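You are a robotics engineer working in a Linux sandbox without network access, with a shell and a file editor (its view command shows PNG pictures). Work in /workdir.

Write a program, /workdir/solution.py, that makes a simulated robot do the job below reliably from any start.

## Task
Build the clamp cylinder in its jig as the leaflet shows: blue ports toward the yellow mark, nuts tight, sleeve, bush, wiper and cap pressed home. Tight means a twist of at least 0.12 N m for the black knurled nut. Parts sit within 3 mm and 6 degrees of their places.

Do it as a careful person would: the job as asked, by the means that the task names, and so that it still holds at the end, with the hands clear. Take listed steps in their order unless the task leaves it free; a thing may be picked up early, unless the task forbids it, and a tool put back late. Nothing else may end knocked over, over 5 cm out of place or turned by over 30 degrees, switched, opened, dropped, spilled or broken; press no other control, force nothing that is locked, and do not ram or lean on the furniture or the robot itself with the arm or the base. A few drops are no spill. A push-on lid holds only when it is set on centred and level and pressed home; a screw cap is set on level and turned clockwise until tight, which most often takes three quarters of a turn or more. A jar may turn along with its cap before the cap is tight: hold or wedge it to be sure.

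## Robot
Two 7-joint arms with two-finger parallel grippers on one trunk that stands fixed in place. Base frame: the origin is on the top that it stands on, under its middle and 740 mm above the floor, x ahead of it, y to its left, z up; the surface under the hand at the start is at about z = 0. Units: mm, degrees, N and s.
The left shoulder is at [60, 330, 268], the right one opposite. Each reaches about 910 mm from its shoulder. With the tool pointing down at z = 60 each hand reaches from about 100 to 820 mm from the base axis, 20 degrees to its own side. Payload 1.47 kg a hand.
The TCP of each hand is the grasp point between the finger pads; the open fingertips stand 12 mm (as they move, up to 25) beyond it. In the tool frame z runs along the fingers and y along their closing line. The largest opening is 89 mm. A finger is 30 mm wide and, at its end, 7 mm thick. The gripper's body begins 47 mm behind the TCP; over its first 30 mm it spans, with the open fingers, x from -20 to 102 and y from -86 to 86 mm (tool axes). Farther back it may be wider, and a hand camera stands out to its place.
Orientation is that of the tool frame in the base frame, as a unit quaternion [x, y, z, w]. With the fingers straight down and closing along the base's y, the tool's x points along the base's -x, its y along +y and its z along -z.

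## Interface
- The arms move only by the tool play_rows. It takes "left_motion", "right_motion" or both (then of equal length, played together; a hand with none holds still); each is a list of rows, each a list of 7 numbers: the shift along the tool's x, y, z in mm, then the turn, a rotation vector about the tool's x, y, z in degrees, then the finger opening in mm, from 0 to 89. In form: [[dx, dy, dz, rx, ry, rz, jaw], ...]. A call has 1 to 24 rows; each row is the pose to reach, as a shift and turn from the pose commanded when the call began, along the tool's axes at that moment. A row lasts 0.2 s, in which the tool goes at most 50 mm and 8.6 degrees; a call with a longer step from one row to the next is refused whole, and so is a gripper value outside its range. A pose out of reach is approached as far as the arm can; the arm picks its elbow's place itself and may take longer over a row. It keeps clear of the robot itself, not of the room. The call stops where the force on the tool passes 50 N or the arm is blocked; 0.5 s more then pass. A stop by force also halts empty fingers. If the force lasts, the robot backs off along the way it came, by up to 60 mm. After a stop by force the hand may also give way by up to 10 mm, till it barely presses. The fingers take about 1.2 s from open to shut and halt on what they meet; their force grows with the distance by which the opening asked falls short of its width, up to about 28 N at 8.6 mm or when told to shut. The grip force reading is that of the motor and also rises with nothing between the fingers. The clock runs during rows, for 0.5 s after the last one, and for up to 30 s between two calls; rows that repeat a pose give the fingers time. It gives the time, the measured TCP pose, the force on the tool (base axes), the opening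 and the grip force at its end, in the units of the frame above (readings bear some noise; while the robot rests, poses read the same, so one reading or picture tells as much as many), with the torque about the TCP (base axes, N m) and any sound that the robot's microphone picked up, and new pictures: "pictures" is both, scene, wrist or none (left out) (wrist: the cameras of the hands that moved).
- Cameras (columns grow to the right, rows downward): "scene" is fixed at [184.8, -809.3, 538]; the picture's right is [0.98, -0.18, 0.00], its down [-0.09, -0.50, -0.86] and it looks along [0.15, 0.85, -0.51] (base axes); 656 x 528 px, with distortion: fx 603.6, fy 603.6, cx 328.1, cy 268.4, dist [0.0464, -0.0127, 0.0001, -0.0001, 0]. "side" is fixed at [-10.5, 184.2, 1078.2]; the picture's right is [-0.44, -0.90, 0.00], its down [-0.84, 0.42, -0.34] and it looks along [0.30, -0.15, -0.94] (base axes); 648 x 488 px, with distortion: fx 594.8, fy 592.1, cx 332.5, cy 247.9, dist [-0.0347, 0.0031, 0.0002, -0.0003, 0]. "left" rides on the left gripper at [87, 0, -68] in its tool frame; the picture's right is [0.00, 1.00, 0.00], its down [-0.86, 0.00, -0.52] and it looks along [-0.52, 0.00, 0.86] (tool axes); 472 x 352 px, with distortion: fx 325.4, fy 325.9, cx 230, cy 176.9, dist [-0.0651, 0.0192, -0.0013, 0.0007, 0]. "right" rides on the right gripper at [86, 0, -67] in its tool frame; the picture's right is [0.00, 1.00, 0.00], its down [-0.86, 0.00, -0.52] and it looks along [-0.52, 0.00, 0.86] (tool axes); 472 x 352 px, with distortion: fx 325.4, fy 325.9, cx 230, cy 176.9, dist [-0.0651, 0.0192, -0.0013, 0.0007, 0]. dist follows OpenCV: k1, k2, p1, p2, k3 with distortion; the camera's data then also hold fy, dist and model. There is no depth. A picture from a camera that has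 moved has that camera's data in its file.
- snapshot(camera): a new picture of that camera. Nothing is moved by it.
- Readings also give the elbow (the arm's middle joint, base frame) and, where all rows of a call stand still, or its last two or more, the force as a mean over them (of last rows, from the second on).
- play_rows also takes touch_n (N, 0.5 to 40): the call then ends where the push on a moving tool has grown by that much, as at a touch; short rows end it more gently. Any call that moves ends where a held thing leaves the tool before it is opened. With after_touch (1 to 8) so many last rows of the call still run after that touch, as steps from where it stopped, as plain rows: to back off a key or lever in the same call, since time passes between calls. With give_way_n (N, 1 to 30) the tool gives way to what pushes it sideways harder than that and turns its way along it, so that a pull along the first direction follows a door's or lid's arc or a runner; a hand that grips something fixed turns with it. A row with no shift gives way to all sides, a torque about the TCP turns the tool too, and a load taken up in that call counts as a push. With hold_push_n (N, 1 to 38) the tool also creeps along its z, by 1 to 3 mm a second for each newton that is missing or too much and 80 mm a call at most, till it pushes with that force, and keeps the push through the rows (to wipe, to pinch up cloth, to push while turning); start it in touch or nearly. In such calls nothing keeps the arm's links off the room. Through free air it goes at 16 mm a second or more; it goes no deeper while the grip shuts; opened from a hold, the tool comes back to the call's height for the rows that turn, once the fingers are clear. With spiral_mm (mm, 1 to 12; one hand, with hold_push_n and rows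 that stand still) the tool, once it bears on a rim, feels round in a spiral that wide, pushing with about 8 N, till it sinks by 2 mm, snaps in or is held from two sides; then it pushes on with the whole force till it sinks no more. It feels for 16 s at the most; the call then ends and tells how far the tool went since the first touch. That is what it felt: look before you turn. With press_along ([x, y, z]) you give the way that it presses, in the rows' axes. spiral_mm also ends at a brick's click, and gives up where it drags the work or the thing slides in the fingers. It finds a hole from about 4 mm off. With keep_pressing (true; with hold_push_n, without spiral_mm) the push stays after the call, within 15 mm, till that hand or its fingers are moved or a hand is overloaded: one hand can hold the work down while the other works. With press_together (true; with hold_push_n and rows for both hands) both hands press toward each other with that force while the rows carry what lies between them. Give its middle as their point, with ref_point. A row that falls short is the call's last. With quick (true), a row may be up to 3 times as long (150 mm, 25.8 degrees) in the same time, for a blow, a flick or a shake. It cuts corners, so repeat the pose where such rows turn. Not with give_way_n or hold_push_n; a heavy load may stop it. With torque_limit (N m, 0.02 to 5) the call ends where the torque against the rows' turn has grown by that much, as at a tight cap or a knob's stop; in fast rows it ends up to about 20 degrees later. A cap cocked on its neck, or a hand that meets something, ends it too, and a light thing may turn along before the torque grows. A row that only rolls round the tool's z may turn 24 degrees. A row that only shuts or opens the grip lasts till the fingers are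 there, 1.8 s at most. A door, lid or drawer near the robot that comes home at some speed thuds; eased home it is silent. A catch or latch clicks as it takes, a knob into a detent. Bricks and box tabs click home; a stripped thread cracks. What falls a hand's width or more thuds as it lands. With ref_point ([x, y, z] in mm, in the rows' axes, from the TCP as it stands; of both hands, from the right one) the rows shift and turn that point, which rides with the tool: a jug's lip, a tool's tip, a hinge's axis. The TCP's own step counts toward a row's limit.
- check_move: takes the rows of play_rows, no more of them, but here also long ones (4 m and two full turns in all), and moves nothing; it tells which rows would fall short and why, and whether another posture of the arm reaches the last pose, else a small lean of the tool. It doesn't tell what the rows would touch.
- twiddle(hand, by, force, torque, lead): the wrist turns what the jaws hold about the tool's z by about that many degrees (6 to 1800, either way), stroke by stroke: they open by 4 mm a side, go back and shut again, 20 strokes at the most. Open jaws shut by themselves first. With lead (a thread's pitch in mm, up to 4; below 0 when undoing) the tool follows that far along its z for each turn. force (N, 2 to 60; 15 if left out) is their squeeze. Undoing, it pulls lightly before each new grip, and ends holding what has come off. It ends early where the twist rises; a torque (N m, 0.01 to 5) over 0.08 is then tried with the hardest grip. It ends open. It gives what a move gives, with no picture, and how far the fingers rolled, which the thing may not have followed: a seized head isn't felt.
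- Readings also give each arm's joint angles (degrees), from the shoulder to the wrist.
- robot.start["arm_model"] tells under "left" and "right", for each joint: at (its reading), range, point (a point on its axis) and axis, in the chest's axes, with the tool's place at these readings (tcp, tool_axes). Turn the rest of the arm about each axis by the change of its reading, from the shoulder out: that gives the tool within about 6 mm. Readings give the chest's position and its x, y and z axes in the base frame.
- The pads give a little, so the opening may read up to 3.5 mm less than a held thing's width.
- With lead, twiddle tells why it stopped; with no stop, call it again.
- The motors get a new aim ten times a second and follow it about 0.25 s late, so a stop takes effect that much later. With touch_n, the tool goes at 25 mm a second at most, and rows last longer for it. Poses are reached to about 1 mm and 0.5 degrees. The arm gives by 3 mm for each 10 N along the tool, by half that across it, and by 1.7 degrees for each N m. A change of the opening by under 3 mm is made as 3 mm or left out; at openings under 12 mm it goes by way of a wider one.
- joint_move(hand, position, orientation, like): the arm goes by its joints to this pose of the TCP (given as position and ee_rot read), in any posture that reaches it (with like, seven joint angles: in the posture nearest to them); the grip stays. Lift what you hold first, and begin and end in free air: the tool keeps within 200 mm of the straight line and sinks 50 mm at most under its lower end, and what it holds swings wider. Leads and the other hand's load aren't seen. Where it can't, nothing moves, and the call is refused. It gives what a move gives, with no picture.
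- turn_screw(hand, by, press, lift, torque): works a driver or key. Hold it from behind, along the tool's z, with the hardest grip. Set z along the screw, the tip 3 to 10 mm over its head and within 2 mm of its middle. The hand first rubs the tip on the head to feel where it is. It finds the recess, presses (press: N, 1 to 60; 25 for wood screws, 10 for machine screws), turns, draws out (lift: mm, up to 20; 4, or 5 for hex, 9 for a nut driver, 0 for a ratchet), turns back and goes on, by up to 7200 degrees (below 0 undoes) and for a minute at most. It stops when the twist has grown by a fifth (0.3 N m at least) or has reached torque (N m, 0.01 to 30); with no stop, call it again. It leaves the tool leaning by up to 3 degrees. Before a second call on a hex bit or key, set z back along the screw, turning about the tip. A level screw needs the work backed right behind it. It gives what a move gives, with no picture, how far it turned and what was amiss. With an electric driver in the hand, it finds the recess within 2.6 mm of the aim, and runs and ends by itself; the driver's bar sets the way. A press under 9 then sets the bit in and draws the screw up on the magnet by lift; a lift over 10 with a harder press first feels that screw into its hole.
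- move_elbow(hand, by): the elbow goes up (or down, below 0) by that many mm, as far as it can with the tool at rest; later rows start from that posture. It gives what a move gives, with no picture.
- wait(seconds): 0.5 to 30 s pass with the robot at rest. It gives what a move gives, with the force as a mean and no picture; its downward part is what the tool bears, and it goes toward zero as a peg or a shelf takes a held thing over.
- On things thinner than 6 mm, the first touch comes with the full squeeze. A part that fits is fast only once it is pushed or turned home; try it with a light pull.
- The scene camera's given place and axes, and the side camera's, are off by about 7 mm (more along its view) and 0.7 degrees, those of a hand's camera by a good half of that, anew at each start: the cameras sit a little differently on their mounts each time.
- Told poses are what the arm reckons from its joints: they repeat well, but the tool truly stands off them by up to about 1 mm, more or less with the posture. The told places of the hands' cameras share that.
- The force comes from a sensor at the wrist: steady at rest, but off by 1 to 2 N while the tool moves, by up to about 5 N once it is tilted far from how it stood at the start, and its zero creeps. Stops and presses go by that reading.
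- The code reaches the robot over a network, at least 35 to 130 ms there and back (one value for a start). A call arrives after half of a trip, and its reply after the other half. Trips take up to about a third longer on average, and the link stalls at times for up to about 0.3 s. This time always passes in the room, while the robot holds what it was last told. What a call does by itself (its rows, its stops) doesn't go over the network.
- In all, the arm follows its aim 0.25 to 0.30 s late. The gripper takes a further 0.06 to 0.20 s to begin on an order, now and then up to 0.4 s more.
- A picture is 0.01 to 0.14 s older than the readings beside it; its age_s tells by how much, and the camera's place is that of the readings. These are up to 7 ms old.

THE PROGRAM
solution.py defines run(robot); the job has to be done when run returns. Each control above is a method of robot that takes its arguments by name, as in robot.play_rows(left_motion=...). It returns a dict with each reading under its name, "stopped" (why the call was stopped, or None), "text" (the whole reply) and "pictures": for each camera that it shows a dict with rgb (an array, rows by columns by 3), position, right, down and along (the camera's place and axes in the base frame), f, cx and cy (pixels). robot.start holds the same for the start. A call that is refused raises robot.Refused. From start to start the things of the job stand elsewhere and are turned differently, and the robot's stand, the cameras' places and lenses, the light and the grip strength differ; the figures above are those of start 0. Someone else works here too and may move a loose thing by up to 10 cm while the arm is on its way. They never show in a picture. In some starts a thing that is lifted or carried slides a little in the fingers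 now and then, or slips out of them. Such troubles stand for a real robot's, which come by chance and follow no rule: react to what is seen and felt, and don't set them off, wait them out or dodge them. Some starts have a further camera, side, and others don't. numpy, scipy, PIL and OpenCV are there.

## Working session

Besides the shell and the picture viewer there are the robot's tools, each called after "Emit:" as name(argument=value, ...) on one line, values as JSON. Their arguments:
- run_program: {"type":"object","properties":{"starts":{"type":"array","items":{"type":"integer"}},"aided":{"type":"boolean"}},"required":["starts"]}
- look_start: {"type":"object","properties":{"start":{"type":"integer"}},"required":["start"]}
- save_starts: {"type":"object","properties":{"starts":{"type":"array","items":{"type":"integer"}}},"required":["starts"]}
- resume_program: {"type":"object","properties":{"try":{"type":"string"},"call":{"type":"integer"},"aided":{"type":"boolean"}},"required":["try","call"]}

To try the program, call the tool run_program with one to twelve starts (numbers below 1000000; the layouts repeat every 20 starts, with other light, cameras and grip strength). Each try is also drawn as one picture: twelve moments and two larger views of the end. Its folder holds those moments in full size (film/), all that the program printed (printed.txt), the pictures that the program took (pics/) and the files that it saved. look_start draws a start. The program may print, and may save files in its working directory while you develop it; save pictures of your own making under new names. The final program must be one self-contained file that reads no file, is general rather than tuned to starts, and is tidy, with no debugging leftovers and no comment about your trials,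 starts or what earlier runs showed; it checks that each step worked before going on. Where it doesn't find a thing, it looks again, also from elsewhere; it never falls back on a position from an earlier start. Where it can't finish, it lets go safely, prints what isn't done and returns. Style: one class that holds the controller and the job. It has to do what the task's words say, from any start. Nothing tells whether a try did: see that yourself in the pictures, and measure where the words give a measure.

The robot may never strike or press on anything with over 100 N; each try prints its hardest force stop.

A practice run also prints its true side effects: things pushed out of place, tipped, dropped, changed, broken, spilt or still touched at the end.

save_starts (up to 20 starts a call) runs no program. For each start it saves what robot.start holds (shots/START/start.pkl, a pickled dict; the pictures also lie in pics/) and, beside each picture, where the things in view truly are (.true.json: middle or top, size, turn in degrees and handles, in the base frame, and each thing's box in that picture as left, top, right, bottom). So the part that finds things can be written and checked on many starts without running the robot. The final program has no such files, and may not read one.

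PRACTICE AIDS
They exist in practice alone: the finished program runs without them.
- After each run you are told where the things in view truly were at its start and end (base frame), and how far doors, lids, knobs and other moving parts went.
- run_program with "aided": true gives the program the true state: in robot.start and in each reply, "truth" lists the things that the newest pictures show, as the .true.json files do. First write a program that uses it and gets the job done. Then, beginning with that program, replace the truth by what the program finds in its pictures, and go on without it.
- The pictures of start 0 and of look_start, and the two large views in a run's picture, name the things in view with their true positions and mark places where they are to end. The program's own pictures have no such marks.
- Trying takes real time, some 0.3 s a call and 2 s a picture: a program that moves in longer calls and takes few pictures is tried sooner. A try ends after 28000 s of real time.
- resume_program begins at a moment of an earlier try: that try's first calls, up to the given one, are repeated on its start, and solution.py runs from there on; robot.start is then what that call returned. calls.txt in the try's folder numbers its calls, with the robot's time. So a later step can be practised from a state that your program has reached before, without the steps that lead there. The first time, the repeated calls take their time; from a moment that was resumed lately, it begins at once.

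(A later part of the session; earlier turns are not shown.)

```bash
cd /workdir && cat src/30_camera.py src/40_jig.py src/60_class.py
```

```text
# ---------------------------------------------------------------- cameras

def make_view(picture, camera):
    left, _, right = np.linalg.svd([picture["right"], picture["down"], picture["along"]])
    origin, axes = np.array(picture["position"], float), left @ right
    return Record(camera=camera, image=picture["rgb"].astype(np.float32), origin=origin, axes=axes,
                  told_origin=origin, told_axes=axes,
                  focal=np.array([picture["f"], picture.get("fy", picture["f"])]),
                  centre=np.array([picture["cx"], picture["cy"]]),
                  distortion=np.array(picture.get("dist", np.zeros(5)), float))


def remount(view, mount):
    """Corrects a view by its camera's mounting error: a shift, and a turn in mm at 200 mm."""
    view.origin = view.told_origin + mount[:3] @ view.told_axes
    view.axes = Rotation.from_rotvec(mount[3:6] / 200).as_matrix() @ view.told_axes


def project(view, points):
    local = (np.asarray(points, float) - view.origin) @ view.axes.T
    depth = np.maximum(local[..., 2], 1e-3)
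    x, y = np.clip(local[..., 0] / depth, -1.5, 1.5), np.clip(local[..., 1] / depth, -1.5, 1.5)
    k1, k2, p1, p2, k3 = view.distortion
    r = x * x + y * y
    gain = 1 + r * (k1 + r * (k2 + r * k3))
    bent = [x * gain + 2 * p1 * x * y + p2 * (r + 2 * x * x),
            y * gain + p1 * (r + 2 * y * y) + 2 * p2 * x * y]
    return np.stack(bent, -1) * view.focal + view.centre


def back_project(view, pixels, z):
    """The points at height z that the pixels show."""
    plain = (np.asarray(pixels, float).reshape(-1, 1, 2) - view.centre) / view.focal
    plain = cv2.undistortPoints(plain, np.eye(3), view.distortion).reshape(-1, 2)
    rays = np.c_[plain, np.ones(len(plain))] @ view.axes
    return view.origin + rays * ((z - view.origin[2]) / np.minimum(rays[:, 2], -1e-3))[:, None]


def in_picture(view, pixels, margin=3):
    size = np.array(view.image.shape[1::-1])
    return np.all((pixels > margin) & (pixels < size - 1 - margin), axis=-1)


def sample(image, pixels):
    flat = pixels.reshape(-1, 2).astype(np.float32)
    flat = np.pad(flat, ((0, -len(flat) % 256 or 256), (0, 0))).reshape(-1, 256, 2)
    values = cv2.remap(image, flat, None, cv2.INTER_LINEAR, borderMode=cv2.BORDER_REPLICATE)
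    values = values.reshape(-1, *image.shape[2:])[:pixels.size // 2]
    return values.reshape(pixels.shape[:-1] + image.shape[2:])


def tones(colours):
    """Redness, blueness and lightness as log ratios; the bench has about 0.27, -0.43 and 0."""
    r, g, b = np.moveaxis(np.log(np.maximum(colours, 0) + 4), -1, 0)
    return r - g, b - g, np.log(np.maximum(colours, 0).max(-1) + 4) - math.log(WOOD[0] + 4)


def bench_colour(view):
    """The bench's colour as this camera sees it, or None where it hardly shows."""
    grid = box(np.arange(50, 750, 10), np.arange(-700, 700, 10), [0])
    pixels = project(view, grid)
    colours = sample(view.image, pixels[in_picture(view, pixels)])
    red, blue, _ = tones(colours)
    wooden = (red > 0.1) & (red < 0.6) & (blue > -0.8) & (blue < -0.2) & (red - blue > 0.5)
    return np.median(colours[wooden], axis=0) if wooden.sum() > 100 else None


def colour_mask(colours, name):
    red, blue, light = tones(colours)
    if name == "yellow":
        return (blue < -0.8) & (red < 0.5) & (red > -0.05) & (light > -0.9)
    if name == "maroon":
        return (red > 0.25) & (red < 1.0) & (blue > -0.25) & (light < -0.1) & (light > -1.4)
    if name == "cream":
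        return (red < 0.25) & (light > -0.5)
    raise KeyError(name)


def blobs(mask, least):
    """The pixels of each connected patch of a mask."""
    count, labels, stats, _ = cv2.connectedComponentsWithStats(mask.astype(np.uint8))
    found = []
    for k in range(1, count):
        left, top, width, height, area = stats[k]
        if area >= least:
            rows, columns = np.nonzero(labels[top:top + height, left:left + width] == k)
            found.append(np.c_[columns + left, rows + top].astype(float))
    return found


# ---------------------------------------------------------------- fitting shapes to edges

def outline(view, corners, gap=3.0):
    """Points along the silhouette of a convex body, with their outward normals in the picture.

    Each point is given as (corner, next corner, share of the way between them).
    """
    pixels = project(view, corners)
    first = cv2.convexHull(pixels.astype(np.float32), returnPoints=False).ravel()
    second = np.roll(first, -1)
    sides = pixels[second] - pixels[first]
    lengths = np.linalg.norm(sides, axis=1) + 1e-9
    ends = np.r_[0, np.cumsum(lengths)]
    along = np.arange(gap / 2, ends[-1], gap)
    side = np.searchsorted(ends, along) - 1
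    normals = np.c_[sides[:, 1], -sides[:, 0]] / lengths[:, None]
    normals *= np.sign(np.sum(normals * (pixels[first] - pixels.mean(0))))
    return first[side], second[side], (along - ends[side]) / lengths[side], normals[side]


def find_edges(view, pixels, normals, contrast, reach):
    """Offset and strength of the best edge along each normal.

    `contrast` weighs the colour inside against that outside; None takes any change.
    """
    steps = np.arange(-reach - 1.5, reach + 1.6, 0.5)
    profile = sample(view.image, pixels[:, None] + steps[:, None] * normals[:, None])
    change = (profile[:, :-4] + profile[:, 1:-3] - profile[:, 3:-1] - profile[:, 4:]) / 2
    change = np.linalg.norm(change, axis=2) / 1.7 if contrast is None else change @ np.array(contrast)
    steps = steps[2:-2]
    best = np.argmax((change * (1 - 0.4 * (steps / reach) ** 2))[:, 1:-1], axis=1) + 1
    before, peak, after = (change[np.arange(len(best)), best + k] for k in (-1, 0, 1))
    fine = np.clip(0.5 * (before - after) / np.minimum(before - 2 * peak + after, -1e-6), -1, 1)
    is_peak = (peak >= before - 1) & (peak >= after - 1)
    return steps[best] + 0.5 * fine, np.where(is_peak, peak, 0)


def match_edges(view, bodies, reach, least=8.0, gap=2.5, ignore_fingers=True):
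    """Pairs the outlines of (corners, contrast) bodies with the picture's edges near them."""
    columns, base, seen = [], 0, 0
    for corners, contrast in bodies:
        first, second, share, normals = outline(view, corners, gap)
        pixels = project(view, corners[first] + share[:, None] * (corners[second] - corners[first]))
        visible = in_picture(view, pixels)
        if ignore_fingers:
            visible &= sample(view.blocked, pixels) == 0
        offsets, strengths = find_edges(view, pixels, normals, contrast, reach)
        keep = visible & (strengths > least)
        columns.append([a[keep] for a in (first + base, second + base, share, normals,
                                          pixels + offsets[:, None] * normals, strengths)])
        base, seen = base + len(corners), seen + visible.sum()
    first, second, share, normals, targets, strengths = map(np.concatenate, zip(*columns))
    return Record(first=first, second=second, share=share[:, None], normals=normals, targets=targets,
                  strengths=strengths, seen=seen)


def edge_errors(view, bodies, match):
    corners = np.vstack([corners for corners, _ in bodies])
    points = corners[match.first] + match.share * (corners[match.second] - corners[match.first])
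    return np.sum((project(view, points) - match.targets) * match.normals, axis=1)


def placed(bodies, position, axes):
    return [(corners @ axes.T + position, contrast) for corners, contrast in bodies]


def soften(errors, scale):
    """Errors whose squares add up to a loss that gives little weight to outliers."""
    return np.sign(errors) * scale * np.sqrt(np.log1p((errors / scale) ** 2))


# ---------------------------------------------------------------- the fingers in a hand's pictures

FINGER=[13.6,1.0,1.5,7.0]
def finger_bodies(opening):
    """The fingers' silhouettes in the tool frame."""
    pad, tip = opening / 2, finger_reach(opening)
    a,b,c,d=FINGER
    corners = np.array([[-a, pad, tip - 22], [-a, pad, tip - b], [a, pad, tip - b],
                        [15, pad + 1.8, tip - c], [15, pad + d, tip - c], [15, pad + d, tip - 11]])
    return [(corners * [1, side, 1], DARKER) for side in (-1, 1)]


def finger_mask(view):
    """Where the fingers hide the scene."""
    mask = np.zeros(view.image.shape[:2], np.uint8)
    if view.camera in HANDS:
        pad, tip = view.opening / 2, finger_reach(view.opening)
        finger = np.vstack([box((-15.5, 16), (pad - 1, pad + 8.5), [tip + 0.5]),
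                            box((-15.5, 16), (pad - 1, pad + 15), [tip - 30]),
                            box((-15.5, 16), (pad - 3, pad + 30), [tip - 60])])
        for side in (-1, 1):
            pixels = project(view, finger * [1, side, 1] @ view.tool[1].T + view.tool[0])
            cv2.fillConvexPoly(mask, cv2.convexHull(pixels.round().astype(np.int32)), 255)
    return mask


def in_tool_frame(view, told_mount):
    """The same view with the tool as its frame."""
    return Record(**{**vars(view), "told_origin": told_mount[0], "told_axes": told_mount[1]})


# ---------------------------------------------------------------- the jig

def jig_bodies():
    """Convex pieces of the jig round its middle, the label toward -x, each with its contrast."""
    bodies = [(box((-75, 60), (-70, 70), (0, JIG_TOP)), DARKER),
              (box((-70.5, -48.5), (-35, 35), (JIG_TOP, JIG_TOP + 0.2)), (0.4, 0.6, 0))]
    profile = ((29.6, JIG_TOP), (40, JIG_TOP), (40, 22), (31.5, 22), (29.6, 17))
    for quarter in range(4):
        for side in (-18.1, 18.1):
            block = np.array([[x, side + y, z] for x, z in profile for y in (-6.6, 6.6)])
            bodies.append((block @ turn_z(90 * quarter).T, (0, 0.6, 0.4)))
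    return bodies


def jig_likeness(view, middle, yaw):
    """The share of the jig's colour pattern that a view shows at this place."""
    blocks = np.array([body[body[:, 2] == 22].mean(0) for body, _ in jig_bodies()[2:]])
    plate = np.vstack([box((-60, -25, 0, 25), (-60, 60), [JIG_TOP]), box([52], (-30, 0, 30), [JIG_TOP]),
                       box((-12, 0, 12), (-12, 0, 12), [JIG_TOP])])
    label = box((-67.5, -51.5), (-30, -15, 0, 15, 30), [JIG_TOP])
    shares = []
    for points, colour in ((blocks, "cream"), (plate, "maroon"), (label, "yellow")):
        pixels = project(view, points @ turn_z(yaw).T + at_height(middle, 0))
        shares.append(np.mean(colour_mask(sample(view.image, pixels), colour) & in_picture(view, pixels)))
    return 0.3 * shares[0] + 0.5 * shares[1] + 0.2 * shares[2]


def spot_jig(view):
    """(likeness, middle, yaw) of the best match of the jig in a view, found from its label."""
    best = (0.0, None, None)
    yellow = cv2.morphologyEx(colour_mask(view.image, "yellow").astype(np.uint8), cv2.MORPH_CLOSE,
                              np.ones((3, 3), np.uint8))
    for pixels in blobs(yellow, 25):
        points = back_project(view, pixels, JIG_TOP)[:, :2]
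        centre, size, angle = cv2.minAreaRect(points.astype(np.float32))
        if not (45 < max(size) < 90 and 12 < min(size) < 40 and np.hypot(*centre) < 1000):
            continue
        across = angle + (90 if size[0] > size[1] else 0)
        for yaw in across + np.array([-4, 0, 4, 176, 180, 184]):
            middle = at_height(centre, 0) + 59.5 * heading(yaw)
            best = max(best, (jig_likeness(view, middle, yaw), middle, wrap(yaw)), key=lambda b: b[0])
    return best


class Unfinished(Exception):
    """A step that could not be done."""


class CylinderBuilder:
    """The controller of both arms, and the job."""

    def __init__(self, robot):
        self.robot = robot
        self.state = dict(robot.start)
        self.arms = {hand: self.arm_model(hand) for hand in HANDS}
        self.aim = {hand: self.pose(hand) for hand in HANDS}
        self.jaw = dict.fromkeys(HANDS, OPEN)
        self.parked = set()
        self.mount = {hand: np.zeros(6) for hand in HANDS}
        self.balance = {}
        self.jig = None

    def arm_model(self, hand):
        model = self.robot.start["arm_model"][hand]
        return Record(at=np.array(model["at"]), range=np.array(model["range"]),
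                      point=np.array(model["point"]), axis=np.array([unit(a) for a in model["axis"]]),
                      tcp=np.array(model["tcp"]), tool=np.array(model["tool_axes"]).T,
                      chest=np.array(self.robot.start["chest position"]))

    # ------------------------------------------------------------ readings

    def call(self, control, **arguments):
        reply = getattr(self.robot, control)(**arguments)
        self.state.update(reply)
        return reply

    def pose(self, hand):
        return (np.array(self.state[f"{hand}_position"], float),
                Rotation.from_quat(self.state[f"{hand}_ee_rot"]).as_matrix())

    def force(self, hand):
        return np.array(self.state[f"{hand}_force"], float)

    def opening(self, hand):
        return self.state[f"{hand}_grip_width"]

    # ------------------------------------------------------------ motion

    def play(self, hand, poses, **options):
        """Takes the tool through the poses; tells whether it got to the last one."""
        for first in range(0, len(poses), 24):
            batch = poses[first:first + 24]
            origin, axes = self.aim[hand]
            rows = [[*(axes.T @ (p - origin)).tolist(),
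                     *Rotation.from_matrix(axes.T @ r).as_rotvec(degrees=True).tolist(), self.jaw[hand]]
                    for p, r in batch]
            reply = self.call("play_rows", **{f"{hand}_motion": rows}, **options)
            position, reached = self.pose(hand)
            miss = Rotation.from_matrix(reached.T @ batch[-1][1]).magnitude()
            if reply["stopped"] or np.linalg.norm(position - batch[-1][0]) > 14 or miss > 0.07:
                self.aim[hand] = (position, batch[-1][1] if miss < 0.015 else reached)
                return False
            self.aim[hand] = batch[-1]
        return True

    def move(self, hand, position=None, axes=None, step=40.0, **options):
        """A straight move, `step` mm to the row."""
        start, start_axes = self.aim[hand]
        shift = np.zeros(3) if position is None else np.asarray(position, float) - start
        turn = np.zeros(3) if axes is None else Rotation.from_matrix(start_axes.T @ axes).as_rotvec()
        count = max(1, math.ceil(np.linalg.norm(shift) / step), math.ceil(np.linalg.norm(turn) / 0.14))
        shares = np.arange(1, count + 1) / count
        return self.play(hand, [(start + s * shift, start_axes @ Rotation.from_rotvec(s * turn).as_matrix())
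                                for s in shares], **options)

    def shift(self, hand, by, **options):
        return self.move(hand, self.aim[hand][0] + by, **options)

    def grip(self, hand, opening):
        self.jaw[hand] = float(np.clip(opening, 0, OPEN))
        self.move(hand)

    def swing(self, hand, position, axes, posture):
        """A move by the joints through free air; tells whether the arm got there."""
        other = HANDS[1 - HANDS.index(hand)]
        if other not in self.parked:
            self.park(other)
        self.parked.discard(hand)
        return self.joint_move(hand, position, axes, posture)

    def joint_move(self, hand, position, axes, posture):
        try:
            self.call("joint_move", hand=hand, position=np.asarray(position, float).tolist(),
                      orientation=Rotation.from_matrix(axes).as_quat().tolist(), like=posture.tolist())
        except self.robot.Refused:
            return False
        arrived = np.linalg.norm(self.pose(hand)[0] - position) < 5
        self.aim[hand] = (np.asarray(position, float), axes) if arrived else self.pose(hand)
        return arrived

    def rise(self, hand, height):
        position = self.aim[hand][0]
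        if position[2] < height - 1:
            self.move(hand, at_height(position, height))

    def park(self, hand):
        """Takes a hand out of the way, high up at its own side."""
        self.rise(hand, 250)
        arm = self.arms[hand]
        side = np.sign(arm.point[0, 1])
        for azimuth in (50, 30, 70, 10):
            position = at_height(arm.point[0], 330) + 320 * heading(side * azimuth)
            axes = tool_axes(side * (azimuth + 60))
            angles, _, _ = inverse_kinematics(arm, position[None], axes[None])
            if self.joint_move(hand, position, axes, angles[0]):
                break
        self.parked.add(hand)

    # ------------------------------------------------------------ looking

    def view_of(self, picture, camera):
        """A picture, colour-balanced and with its camera's true place."""
        view = make_view(picture, camera)
        if camera not in self.balance:
            colour = bench_colour(view)
            if colour is not None:
                self.balance[camera] = (WOOD / colour).astype(np.float32)
        view.image *= self.balance.get(camera, 1.0)
        if camera in HANDS:
            remount(view, self.mount[camera])
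            view.tool, view.opening = self.pose(camera), self.opening(camera)
        view.blocked = finger_mask(view)
        return view

    def look(self, camera):
        return self.view_of(self.robot.snapshot(camera=camera)["pictures"][camera], camera)

    def look_at(self, point, distance, hands=HANDS, leans=(31, 15, 0, -15), yaws=None):
        """A picture of the point from about that far, by whichever hand and turn suits best."""
        options = []
        for hand in hands:
            turns = [(yaw, lean) for yaw in (range(0, 360, 15) if yaws is None else yaws) for lean in leans]
            frames = np.array([tool_axes(*turn) for turn in turns])
            positions = point - frames @ (CAMERA_PLACE + distance * CAMERA_AIM)
            angles, costs, _ = inverse_kinematics(self.arms[hand], positions, frames)
            now = np.array(self.state[f"{hand}_joint angles"])
            costs += np.abs(angles - now).max(1) / 300 + 0.3 * (hand in self.parked)
            costs += [abs(lean - leans[0]) / 40 for _, lean in turns]
            options += [(cost, hand, *rest) for cost, *rest in zip(costs, positions, frames, angles)
                        if np.isfinite(cost)]
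        for _, hand, position, axes, posture in sorted(options, key=lambda o: o[0])[:12]:
            if self.swing(hand, position, axes, posture):
                return self.look(hand)
        return None

    def find_jig(self):
        """The jig's rough place, from the pictures of the start or else by searching the bench."""
        sightings = [spot_jig(self.view_of(picture, camera))
                     for camera, picture in self.robot.start["pictures"].items()]
        places = [(380, 100), (380, -150), (380, 350), (600, 0), (380, -400), (200, 0)]
        while True:
            likeness, middle, yaw = max(sightings, key=lambda s: s[0])
            if likeness > 0.6:
                view = self.look_at(at_height(middle, JIG_TOP), 380)
                likeness, middle, yaw = spot_jig(view) if view else (0, None, None)
                if likeness > 0.7:
                    self.jig = Record(middle=middle, yaw=yaw)
                    return view
            if not places:
                raise Unfinished("the jig was not found")
            view = self.look_at(at_height(places.pop(0), 0), 430)
            sightings = [spot_jig(view) if view else (0, None, None)]

    def on_jig(self, x, y, z=0.0):
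        """A point given in the jig's own axes; the yellow mark lies toward its -x."""
        return self.jig.middle + turn_z(self.jig.yaw) @ [x, y, z]

    def survey(self):
        """Pictures of the whole bench round the jig, and closer ones of the jig by each hand."""
        views = [self.find_jig()]
        spots = [self.on_jig(x, y) for x in (-140, 110) for y in (-340, -115, 115, 340)]
        for hand in sorted(HANDS, key=lambda h: h in self.parked):
            shoulder, other = (self.arms[h].point[0] for h in (hand, HANDS[1 - HANDS.index(hand)]))
            base_yaw = bearing(self.jig.middle - shoulder) + np.sign(shoulder[1]) * 95
            for turn, lean, distance in ((-45, 0, 290), (0, 31, 280), (45, 10, 290)):
                views.append(self.look_at(self.on_jig(-10, 0, JIG_TOP), distance, [hand], (lean, lean - 10),
                                          base_yaw + turn + np.array([0, 10, -10])))
            own = [spot for spot in spots if apart(spot, shoulder) <= apart(spot, other)]
            for spot in sorted(own, key=lambda s: abs(s[1] - self.jig.middle[1])):
                views.append(self.look_at(spot, 420, [hand]) or self.look_at(spot, 520))
        return [view for view in views if view]
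```

```bash
cd /workdir && cat build.py devaid.py tmp/fcal.py tmp/tab.py tmp/rect.py tmp/mont.py; ls tmp runs
```

```text
import sys,glob
src=''.join(open(f).read() for f in sorted(glob.glob('/workdir/src/*.py')))
open('/workdir/work.py','w').write(src)
if len(sys.argv)>1: src+='\n\n'+open('/workdir/devaid.py').read()+'\n\n'+open(sys.argv[1]).read()
open('/workdir/solution.py','w').write(src)
compile(src,'solution.py','exec')
print(len(src.splitlines()),'lines')
import pickle, time, sys
def dump(name,obj):
    def slim(v):
        if isinstance(v,Record) and hasattr(v,'image'):
            v=Record(**vars(v)); v.image=v.image.astype(np.float16)
        elif isinstance(v,(list,tuple)): v=[slim(x) for x in v]
        elif isinstance(v,dict): v={k:slim(x) for k,x in v.items()}
        return v
    pickle.dump(slim(obj),open(name+'.pkl','wb'))
def show(b,h,tag=''):
    l=b.state; p,R=b.pose(h)
    print(tag,'t',l['time'],p,'e',(p-b.aim[h][0]).round(1),'F',l[h+'_force'],'T',l[h+'_ft_torque'],'w',l[h+'_grip_width'],'g',l[h+'_grasp_force'],(l['stopped'] or '')[:60], l.get('sound',''))
def undump(path):
    def fat(v):
        if isinstance(v,Record) and hasattr(v,'image'):
            v.image=v.image.astype(np.float32)
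            if not hasattr(v,'blocked'): v.blocked=finger_mask(v)
        elif isinstance(v,(list,tuple)): v=[fat(x) for x in v]
        elif isinstance(v,dict): v={k:fat(x) for k,x in v.items()}
        return v
    return fat(pickle.load(open(path,'rb')))
import sys,glob; sys.path.insert(0,'/workdir')
import work
from work import *
exec(open('/workdir/devaid.py').read())
np.set_printoptions(precision=2,suppress=True,linewidth=200)
def calib(views,jig,fing=True,freeF=False):
    # one hand
    tm=(np.mean([v.tool[1].T@(v.told_origin-v.tool[0]) for v in views],0), Rotation.from_matrix([v.told_axes@v.tool[1] for v in views]).mean().as_matrix())
    fv=[in_tool_frame(v,tm) for v in views[:6]]
    jv=[v for v in views if jig_likeness(v,jig.middle,jig.yaw)>0.55]
    JB=jig_bodies()
    x=np.r_[np.zeros(6),jig.middle[:2],jig.yaw,[13.6,1.0,1.5,7.0],np.zeros(3*len(jv))]
    def setup(x):
        work.FINGER[:]=x[9:13]
        for v in fv: remount(v,x[:6])
        for k,v in enumerate(jv): remount(v,x[:6]); v.origin=v.origin+x[13+3*k:16+3*k]
        return placed(JB,at_height(x[6:8],0),turn_z(x[8])),finger_bodies(88.7)
    for it,reach in enumerate((24,12,8,5,3,2,2)):
        J,F=setup(x)
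        mj=[match_edges(v,J,min(reach,8),12) for v in jv] if it>0 else []
        mf=[match_edges(v,F,reach,20,ignore_fingers=False) for v in fv]
        sc=max(0.4,reach/6)
        def res(x,split=False):
            J,F=setup(x)
            a=[soften(edge_errors(v,J,m),sc)/np.sqrt(len(m.first))*12 for v,m in zip(jv,mj)]
            b=[soften(edge_errors(v,F,m),sc)/np.sqrt(len(m.first)*len(fv))*20 for v,m in zip(fv,mf)]
            if split: return [edge_errors(v,J,m) for v,m in zip(jv,mj)],[edge_errors(v,F,m) for v,m in zip(fv,mf)]
            return np.concatenate(a+b+[x[:6]/[5,5,8,1.5,1.5,1.5],(x[6:9]-np.r_[jig.middle[:2],jig.yaw])/20,(x[9:13]-[13.6,1,1.5,7])*(0.1 if it>2 else 10),x[13:]/0.6])
        x=least_squares(res,x,max_nfev=8).x
    a,b=res(x,True)
    print(x[:6],x[6:9],x[9:13],len(jv),np.median(abs(np.concatenate(a))).round(2),np.median(abs(np.concatenate(b))).round(2),x[13:].std().round(2),tm[0])
    return x
X=[]
for f in sorted(glob.glob('/workdir/runs/*/survey.pkl')):
    D=undump(f); print(f)
    for h in HANDS: X.append(calib([v for v in D['views'] if v.camera==h],D['jig'])[9:13])
print(np.mean(X,0),np.std(X,0))
import json,glob,sys
import numpy as np
def things(s):
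    out=[]
    for f in sorted(glob.glob(f'shots/{s}/pics/*.true.json')):
        for t in json.load(open(f))['things']:
            if not any(o['name']==t['name'] and o['centre']==t['centre'] for o in out): out.append(t)
    return out
if __name__=='__main__':
    names={}
    for s in range(20):
        for t in things(s): names.setdefault(t['name'],[]).append((s,t))
    for n,l in names.items():
        print(n, l[0][1]['size'], set(tuple(t['size']) for s,t in l), set(k for s,t in l for k in t))
        print('   ', '; '.join(f"{s}:({t['centre'][0]:.0f},{t['centre'][1]:.0f},{t['centre'][2]:.0f}) y{t['yaw']:.0f} t{t['tilt']}" for s,t in l))
import sys; sys.path.insert(0,'/workdir/tmp')
from geo import *
def rect(p,o,ex,ey,half,sc=6,grid=10,gain=1.0):
    """picture on plane through o; ex -> right, ey -> up"""
    hx,hy=(half,half) if np.isscalar(half) else half
    a=np.arange(-hx,hx,1/sc); b=np.arange(hy,-hy,-1/sc)
    A,B=np.meshgrid(a,b)
    P=np.array(o,float)+A[...,None]*np.array(ex,float)+B[...,None]*np.array(ey,float)
    uv=proj(p,P).reshape(A.shape+(2,)).astype(np.float32)
    im=cv2.remap(p['rgb'],uv[...,0],uv[...,1],cv2.INTER_CUBIC)
    im=np.clip(im*gain,0,255).astype(np.uint8)
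    if grid:
        ov=im.copy()
        for g in range(-int(hx//grid)*grid,int(hx)+1,grid):
            x=int(round((g+hx)*sc)); cv2.line(ov,(x,0),(x,im.shape[0]),(0,255,255),1); 
        for g in range(-int(hy//grid)*grid,int(hy)+1,grid):
            y=int(round((hy-g)*sc)); cv2.line(ov,(0,y),(im.shape[1],y),(0,255,255),1)
        im=cv2.addWeighted(im,0.7,ov,0.3,0)
        for g in range(-int(hx//grid)*grid,int(hx)+1,grid): cv2.putText(im,str(g),(int((g+hx)*sc)-8,10),0,0.35,(255,255,0),1)
        for g in range(-int(hy//grid)*grid,int(hy)+1,grid): cv2.putText(im,str(g),(0,int((hy-g)*sc)+4),0,0.35,(255,255,0),1)
    return im
def top(p,c,half,yaw=0,**k):
    a=np.radians(yaw)
    return rect(p,c,[np.sin(a),-np.cos(a),0],[np.cos(a),np.sin(a),0],half,**k)
def save(ims,cols,out='/workdir/tmp/a.png'):
    H=max(i.shape[0] for i in ims);W=max(i.shape[1] for i in ims)
    ims=[cv2.copyMakeBorder(i,0,H-i.shape[0],0,W-i.shape[1],0) for i in ims]
    while len(ims)%cols: ims.append(np.zeros_like(ims[0]))
    cv2.imwrite(out,np.vstack([np.hstack(ims[i:i+cols]) for i in range(0,len(ims),cols)])[...,::-1])
import cv2,glob,numpy as np,sys,re
# usage: mont.py out cols scale files...
out,cols,sc=sys.argv[1],int(sys.argv[2]),float(sys.argv[3])
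fs=sys.argv[4:]
ims=[]
for f in fs:
    im=cv2.imread(f)
    if re.search('(left|right)',f.split('/')[-1]): im=cv2.rotate(im,cv2.ROTATE_180)
    im=cv2.resize(im,None,fx=sc,fy=sc,interpolation=cv2.INTER_CUBIC if sc>=1 else cv2.INTER_AREA)
    cv2.putText(im,f.split('/')[-1][:-4],(3,im.shape[0]-5),0,0.45,(0,255,255),1)
    ims.append(im)
H=max(i.shape[0] for i in ims);W=max(i.shape[1] for i in ims)
ims=[cv2.copyMakeBorder(i,0,H-i.shape[0],0,W-i.shape[1],0) for i in ims]
while len(ims)%cols: ims.append(np.zeros_like(ims[0]))
cv2.imwrite(out,np.vstack([np.hstack(ims[i:i+cols]) for i in range(0,len(ims),cols)]))
runs:
002_start0
003_start0
004_start0
005_start0
006_start0
008_start0
008_start18
008_start3

tmp:
a.png
a.py
b.png
cal.py
cal0.pkl
cal2.py
exp.py
fcal.py
geo.py
m0.png
m1.png
m2.png
m3.png
m4.png
m5.png
m6.png
m7.png
m8.png
m9.png
mont.py
rect.py
rep.py
tab.py
top0.png
top1.png
vis.py
```

View /workdir/start0/pics/000_scene.png

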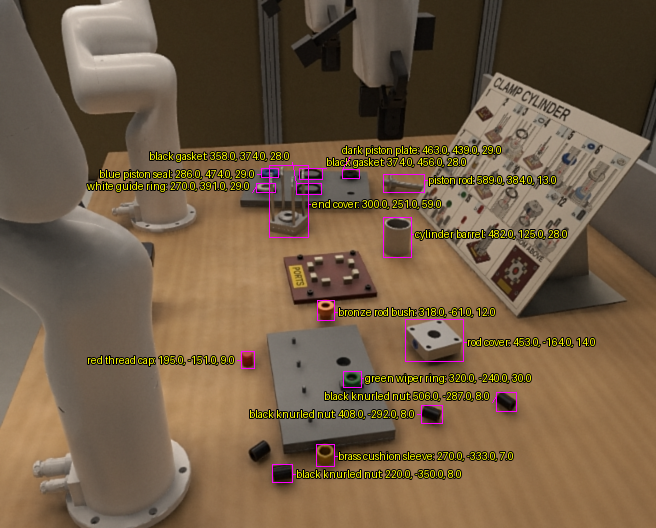

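```bash
cd /workdir && python3 tmp/tab.py | cut -c1-1200; cat tmp/exp.py; ls runs/004_start0/pics | head -60
```

```text
end cover [58.0, 58.0, 117.0] {(58.0, 58.0, 117.0)} {'box', 'tilt', 'centre', 'foot_top_z', 'size', 'yaw', 'name'}
    0:(300,251,59) y146 t0; 1:(521,584,59) y168 t0; 2:(244,-1,59) y107 t0; 3:(265,307,59) y163 t0; 4:(551,-102,59) y100 t0; 5:(526,271,59) y-13 t0; 6:(164,218,59) y-68 t0; 7:(433,387,59) y167 t0; 8:(471,239,59) y144 t0; 9:(311,322,59) y-113 t0; 10:(452,128,59) y139 t0; 11:(312,41,59) y-168 t0; 12:(253,-153,59) y19 t0; 13:(536,385,59) y9 t0; 14:(209,313,59) y-72 t0; 15:(511,224,59) y7 t0; 16:(345,29,59) y146 t0; 17:(344,361,59) y43 t0; 18:(494,-141,59) y142 t0; 19:(497,321,59) y-67 t0
piston rod [39.0, 39.0, 127.0] {(39.0, 39.0, 127.0)} {'box', 'tilt', 'centre', 'foot_top_z', 'size', 'yaw', 'name'}
    0:(589,384,13) y77 t97; 1:(271,593,64) y-178 t0; 2:(620,104,13) y72 t97; 3:(106,130,64) y35 t0; 4:(352,404,64) y-87 t0; 5:(359,232,64) y-166 t0; 6:(492,441,64) y-39 t0; 7:(492,255,64) y81 t0; 8:(220,259,64) y169 t0; 9:(136,540,64) y-166 t0; 10:(331,156,64) y-71 t0; 11:(471,11,64) y69 t0; 12:(349,-71,64) y-113 t0; 13:(533,221,64) y-158 t0; 14:(435,102,64) y-143 t0; 15:(181,388,64) y173 t0; 16:(451,28,64) y172 t0; 17:(481,411,64) y-92 t0; 18:(282,247,64) y-6 t0; 19:(575,609,64) y109 t0
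black gasket [52.0, 52.0, 4.0] {(52.0, 52.0, 4.0)} {'box', 'tilt', 'centre', 'foot_top_z', 'size', 'yaw', 'name'}
    0:(374,456,28) y-101 t0; 0:(358,374,28) y-101 t0; 1:(354,465,28) y-98 t0; 1:(341,382,28) y-98 t0; 2:(417,242,28) y-95 t0; 2:(410,159,28) y-95 t0; 3:(270,549,28) y-103 t0; 3:(250,467,28) y-103 t0; 4:(297,263,28) y-111 t0; 4:(268,185,28) y-111 t0; 5:(302,472,28) y-105 t0; 5:(279,391,28) y-105 t0; 6:(310,648,28) y-77 t0; 6:(330,566,28) y-77 t0; 7:(381,577,28) y-85 t0; 7:(388,493,28) y-85 t0; 8:(249,527,28) y-88 t0; 8:(252,443,28) y-88 t0; 9:(415,531,28) y-102 t0; 9:(397,449,28) y-102 t0; 10:(462,361,28) y-88 t0; 10:(465,277,28) y-88 t0; 11:(345,285,28) y-64 t0; 11:(381,209,28) y-64 t0; 12:(246,173,28) y-67 t0; 12:(279,95,28) y-67 t0; 13:(330,350,28) y-107 t0; 13:(306,269,28) y-107 t0; 14:(295,541,28) y-64 t0; 14:(331,465,28) y-64 t0; 15:(434,445,28) y-113 t0; 15:(402,368,28) y-113 t0; 16:(397,276,28) y-68 t0; 16:(428,198,28) y-68 t0; 17:(291,588,28) y-111 t0; 17:(262,510,28) y-111 t0; 18:(197,-28,28) y-21 t0; 18:(275,-58,28) y-21 t0; 19:(278,583,28) y-80 t0; 19:(293,500,28) y-80 t0
blue piston seal [39.0, 39.0, 6.0] {(39.0, 39.0, 6.0)} {'box', 'tilt', 'centre', 'foot_top_z', 'size', 'yaw', 'name'}
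    0:(286,474,29) y-101 t0; 1:(265,478,29) y-98 t0; 2:(327,250,29) y-95 t0; 3:(182,570,29) y-103 t0; 4:(213,295,29) y-111 t0; 5:(215,496,29) y-105 t0; 6:(223,627,29) y-77 t0; 7:(291,570,29) y-85 t0; 8:(159,524,29) y-88 t0; 9:(328,551,29) y-102 t0; 10:(372,358,29) y-88 t0; 11:(264,246,29) y-64 t0; 12:(163,138,29) y-67 t0; 13:(244,376,29) y-107 t0; 14:(214,501,29) y-64 t0; 15:(351,480,29) y-113 t0; 16:(313,243,29) y-68 t0; 17:(207,620,29) y-111 t0; 18:(164,-112,29) y-21 t0; 19:(189,567,29) y-80 t0
white guide ring [39.0, 39.0, 6.0] {(39.0, 39.0, 6.0)} {'box', 'tilt', 'centre', 'foot_top_z', 'size', 'yaw', 'name'}
    0:(270,391,29) y-101 t0; 1:(252,395,29) y-98 t0; 2:(320,167,29) y-95 t0; 3:(163,488,29) y-103 t0; 4:(184,216,29) y-111 t0; 5:(192,415,29) y-105 t0; 6:(242,545,29) y-77 t0; 7:(298,486,29) y-85 t0; 8:(162,440,29) y-88 t0; 9:(309,469,29) y-102 t0; 10:(375,274,29) y-88 t0; 11:(300,170,29) y-64 t0; 12:(196,60,29) y-67 t0; 13:(219,296,29) y-107 t0; 14:(250,426,29) y-64 t0; 15:(319,402,29) y-113 t0; 16:(344,165,29) y-68 t0; 17:(178,541,29) y-111 t0; 18:(243,-142,29) y-21 t0; 19:(204,485,29) y-80 t0
dark piston plate [38.0, 38.0, 6.0] {(38.0, 38.0, 6.0)} {'box', 'tilt', 'centre', 'foot_top_z', 'size', 'yaw', 'name'}
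    0:(463,439,29) y-101 t0; 1:(443,452,29) y-98 t0; 2:(507,234,29) y-95 t0; 3:(357,528,29) y-103 t0; 4:(382,232,29) y-111 t0; 5:(388,448,29) y-105 t0; 6:(398,668,29) y-77 t0; 7:(471,584,29) y-85 t0; 8:(339,530,29) y-88 t0; 9:(503,512,29) y-102 t0; 10:(552,364,29) y-88 t0; 11:(426,324,29) y-64 t0; 12:(329,208,29) y-67 t0; 13:(416,323,29) y-107 t0; 14:(376,580,29) y-64 t0; 15:(517,410,29) y-113 t0; 16:(480,309,29) y-68 t0; 17:(376,557,29) y-111 t0; 18:(229,56,29) y-21 t0; 19:(367,599,29) y-80 t0
cylinder barrel [47.0, 47.0, 56.0] {(47.0, 47.0, 56.0)} {'box', 'tilt', 'centre', 'foot_top_z', 'size', 'yaw', 'name'}
    0:(482,125,28) y-18 t0; 1:(462,28,28) y-179 t0; 2:(371,-211,28) y54 t0; 3:(362,105,28) y-149 t0; 4:(532,13,28) y85 t0; 5:(546,29,28) y17 t0; 6:(370,145,28) y-52 t0; 7:(537,158,28) y-106 t0; 8:(202,152,28) y-57 t0; 9:(480,236,28) y-56 t0; 10:(275,46,28) y-5 t0; 11:(209,-45,28) y-125 t0; 12:(200,-408,28) y99 t0; 13:(212,102,28) y-112 t0; 14:(157,75,28) y-31 t0; 15:(178,103,28) y38 t0; 16:(529,-95,28) y-33 t0; 17:(429,-168,28) y-96 t0; 18:(637,156,28) y-98 t0; 19:(546,178,28) y-153 t0
rod cover [58.0, 58.0, 27.0] {(58.0, 58.0, 27.0)} {'box', 'tilt', 'centre', 'foot_top_z', 'size', 'yaw', 'name'}
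    0:(453,-164,14) y-77 t0; 1:(165,241,14) y-71 t0; 2:(512,-530,14) y-112 t0; 3:(369,1,14) y-55 t0; 4:(438,-333,14) y111 t0; 5:(545,120,14) y3 t0; 6:(240,-170,14) y-18 t0; 7:(462,1,14) y128 t0; 8:(478,-105,14) y85 t0; 9:(468,24,14) y5 t0; 10:(542,-100,14) y158 t0; 11:(331,-195,14) y16 t1; 12:(462,-374,14) y-114 t0; 13:(554,-53,14) y-78 t0; 14:(403,-47,14) y-41 t0; 15:(323,-179,14) y-103 t0; 16:(242,-193,14) y-94 t0; 17:(430,-55,14) y-2 t0; 18:(751,195,14) y-52 t0; 19:(511,-9,14) y114 t0
brass cushion sleeve [20.0, 20.0, 14.0] {(20.0, 20.0, 14.0)} {'box', 'tilt', 'centre', 'foot_top_z', 'size', 'yaw', 'name'}
    0:(270,-333,7) y-102 t0; 1:(199,32,7) y118 t0; 2:(218,-254,7) y168 t0; 3:(178,42,7) y173 t0; 4:(298,-72,7) y-70 t0; 5:(229,-185,7) y-179 t0; 6:(520,112,7) y-42 t0; 7:(345,323,7) y46 t0; 8:(528,-174,7) y50 t0; 9:(290,40,10) y68 t90; 10:(536,8,7) y-136 t0; 11:(547,-19,7) y137 t0; 12:(232,-572,7) y68 t0; 13:(429,-253,7) y176 t0; 14:(133,-59,7) y104 t0; 15:(362,-17,7) y60 t0; 16:(257,-432,7) y-45 t0; 17:(323,-192,7) y149 t0; 18:(574,-49,7) y174 t0; 19:(386,333,7) y144 t0
bronze rod bush [26.0, 26.0, 23.0] {(26.0, 26.0, 23.0)} {'box', 'tilt', 'centre', 'foot_top_z', 'size', 'yaw', 'name'}
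    0:(318,-61,12) y70 t0; 1:(315,-200,12) y-9 t0; 2:(196,-347,12) y170 t0; 3:(7,-221,12) y-45 t0; 4:(460,-217,12) y-97 t0; 5:(434,225,12) y30 t0; 6:(110,-84,12) y-2 t0; 7:(196,265,12) y120 t0; 8:(435,28,12) y33 t0; 9:(393,-202,12) y15 t0; 10:(301,-88,12) y-131 t0; 11:(570,-272,12) y-31 t0; 12:(243,-227,12) y-144 t0; 13:(509,141,12) y64 t0; 14:(157,198,12) y-68 t0; 15:(412,223,12) y-70 t0; 16:(397,-540,12) y140 t0; 17:(174,272,12) y-105 t0; 18:(618,-42,12) y95 t0; 19:(445,-128,12) y62 t0
green wiper ring [23.0, 23.0, 8.0] {(23.0, 23.0, 8.0)} {'box', 'tilt', 'centre', 'foot_top_z', 'size', 'yaw', 'name'}
    0:(320,-240,30) y-90 t0; 1:(362,-76,30) y-88 t0; 2:(370,-390,30) y-90 t0; 3:(216,-138,30) y-89 t0; 4:(271,-268,30) y-74 t0; 5:(412,-209,30) y-116 t0; 6:(394,-55,30) y-92 t0; 7:(295,-105,30) y-92 t0; 8:(280,-143,30) y-100 t0; 9:(210,-46,30) y-112 t0; 10:(491,-300,30) y-96 t0; 11:(362,-394,30) y-89 t0; 12:(370,-490,30) y-90 t0; 13:(370,-190,30) y-90 t0; 14:(265,-129,30) y-89 t0; 15:(492,-182,30) y-80 t0; 16:(400,-417,30) y-91 t0; 17:(320,-90,30) y-90 t0; 18:(839,13,30) y-12 t0; 19:(339,-62,30) y-88 t0
red thread cap [16.0, 16.0, 18.0] {(16.0, 16.0, 18.0)} {'box', 'tilt', 'centre', 'foot_top_z', 'size', 'yaw', 'name'}
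    0:(195,-151,9) y123 t0; 1:(405,84,9) y41 t0; 2:(393,-109,19) y90 t0; 3:(87,-236,9) y-99 t0; 4:(304,-217,9) y25 t0; 5:(342,-331,9) y-52 t0; 6:(495,-51,9) y148 t0; 7:(555,26,9) y9 t0; 8:(383,-72,9) y-172 t0; 9:(523,-156,9) y-42 t0; 10:(227,-317,9) y-56 t0; 11:(236,-279,9) y-54 t0; 12:(394,-199,19) y79 t0; 13:(253,-95,8) y110 t87; 14:(226,-110,27) y-167 t0; 15:(289,-309,9) y-129 t0; 16:(504,-274,9) y-58 t0; 17:(244,-197,9) y-141 t0; 18:(658,79,9) y57 t0; 19:(354,203,18) y-139 t87
black knurled nut [16.0, 16.0, 20.0] {(16.0, 16.0, 20.0)} {'box', 'tilt', 'centre', 'foot_top_z', 'size', 'yaw', 'name'}
    0:(408,-292,8) y-137 t90; 0:(506,-287,8) y-173 t90; 0:(220,-350,8) y81 t90; 1:(251,226,8) y-59 t90; 1:(281,49,26) y28 t90; 1:(232,-79,7) y101 t90; 2:(250,-317,7) y144 t90; 2:(298,-192,8) y34 t90; 2:(259,-152,8) y-161 t90; 3:(374,191,8) y-97 t90; 3:(411,-108,8) y-85 t90; 3:(290,36,8) y-3 t90; 4:(132,-174,10) y-166 t0; 4:(473,38,7) y14 t90; 4:(261,-173,26) y6 t90; 5:(211,90,8) y91 t90; 5:(304,-190,8) y128 t90; 5:(409,107,18) y-37 t90; 6:(320,-8,26) y172 t90; 6:(528,192,8) y-131 t90; 6:(213,126,8) y-107 t90; 7:(449,142,18) y-36 t90; 7:(208,75,8) y-38 t90; 7:(256,109,8) y134 t90; 8:(357,152,17) y-165 t90; 8:(286,-29,26) y-80 t90; 8:(345,45,8) y-33 t90; 9:(484,121,8) y-89 t90; 9:(343,83,18) y-27 t90; 9:(170,143,8) y72 t90; 10:(228,-24,8) y-36 t90; 10:(447,-150,8) y141 t90; 10:(405,-247,26) y114 t90; 11:(500,-382,8) y-25 t90; 11:(528,-433,8) y30 t90; 11:(424,-343,8) y14 t90; 12:(480,-202,8) y125 t90; 12:(284,-622,8) y126 t90; 12:(379,-396,26) y175 t90; 13:(251,-177,8) y111 t90; 13:(513,12,8) y62 t90; 13:(376,-308,8) y1 t90; 14:(199,248,8) y-11 t90; 14:(323,-112,8) y-70 t90; 14:(287,144,18) y-138 t90; 15:(242,197,8) y-5 t90; 15:(434,-176,26) y-15 t90; 15:(275,24,8) y-6 t90; 16:(381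,-2
def run(robot):
    b=CylinderBuilder(robot)
    t=time.time()
    jm=b.joint_move
    dev=[]
    def jm2(hand,position,axes,posture):
        ok=jm(hand,position,axes,posture)
        dev.append(int(np.abs(np.array(b.state[hand+'_joint angles'])-posture).max()) if ok else 'X')
        return ok
    b.joint_move=jm2
    views=b.survey()
    print(len(views),b.jig,dev,round(time.time()-t))
    dump('survey',dict(views=views,jig=b.jig,balance=b.balance))
000_left.json
000_left.png
000_right.json
000_right.png
000_scene.json
000_scene.png
000_side.json
000_side.png
002_left.json
002_left.png
004_left.json
004_left.png
006_left.json
006_left.png
007_left.json
007_left.png
009_left.json
009_left.png
010_left.json
010_left.png
011_left.json
011_left.png
013_left.json
013_left.png
015_left.json
015_left.png
018_right.json
018_right.png
020_right.json
020_right.png
021_right.json
021_right.png
022_right.json
022_right.png
024_right.json
024_right.png
025_right.json
025_right.png
026_right.json
026_right.png
029_right.json
029_right.png
030_right.json
030_right.png
```

```bash
cd /workdir && ls runs/004_start0/pics/*.png | tr '\n' ' '; python3 tmp/mont.py tmp/m0.png 4 1.0 $(ls runs/004_start0/pics/0{02,04,06,07,09,10,11,13,15}_left.png runs/004_start0/pics/0{18,20,21,22,24,25,26}_right.png)
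```

```text
runs/004_start0/pics/000_left.png runs/004_start0/pics/000_right.png runs/004_start0/pics/000_scene.png runs/004_start0/pics/000_side.png runs/004_start0/pics/002_left.png runs/004_start0/pics/004_left.png runs/004_start0/pics/006_left.png runs/004_start0/pics/007_left.png runs/004_start0/pics/009_left.png runs/004_start0/pics/010_left.png runs/004_start0/pics/011_left.png runs/004_start0/pics/013_left.png runs/004_start0/pics/015_left.png runs/004_start0/pics/018_right.png runs/004_start0/pics/020_right.png runs/004_start0/pics/021_right.png runs/004_start0/pics/022_right.png runs/004_start0/pics/024_right.png runs/004_start0/pics/025_right.png runs/004_start0/pics/026_right.png runs/004_start0/pics/029_right.png runs/004_start0/pics/030_right.png 
```

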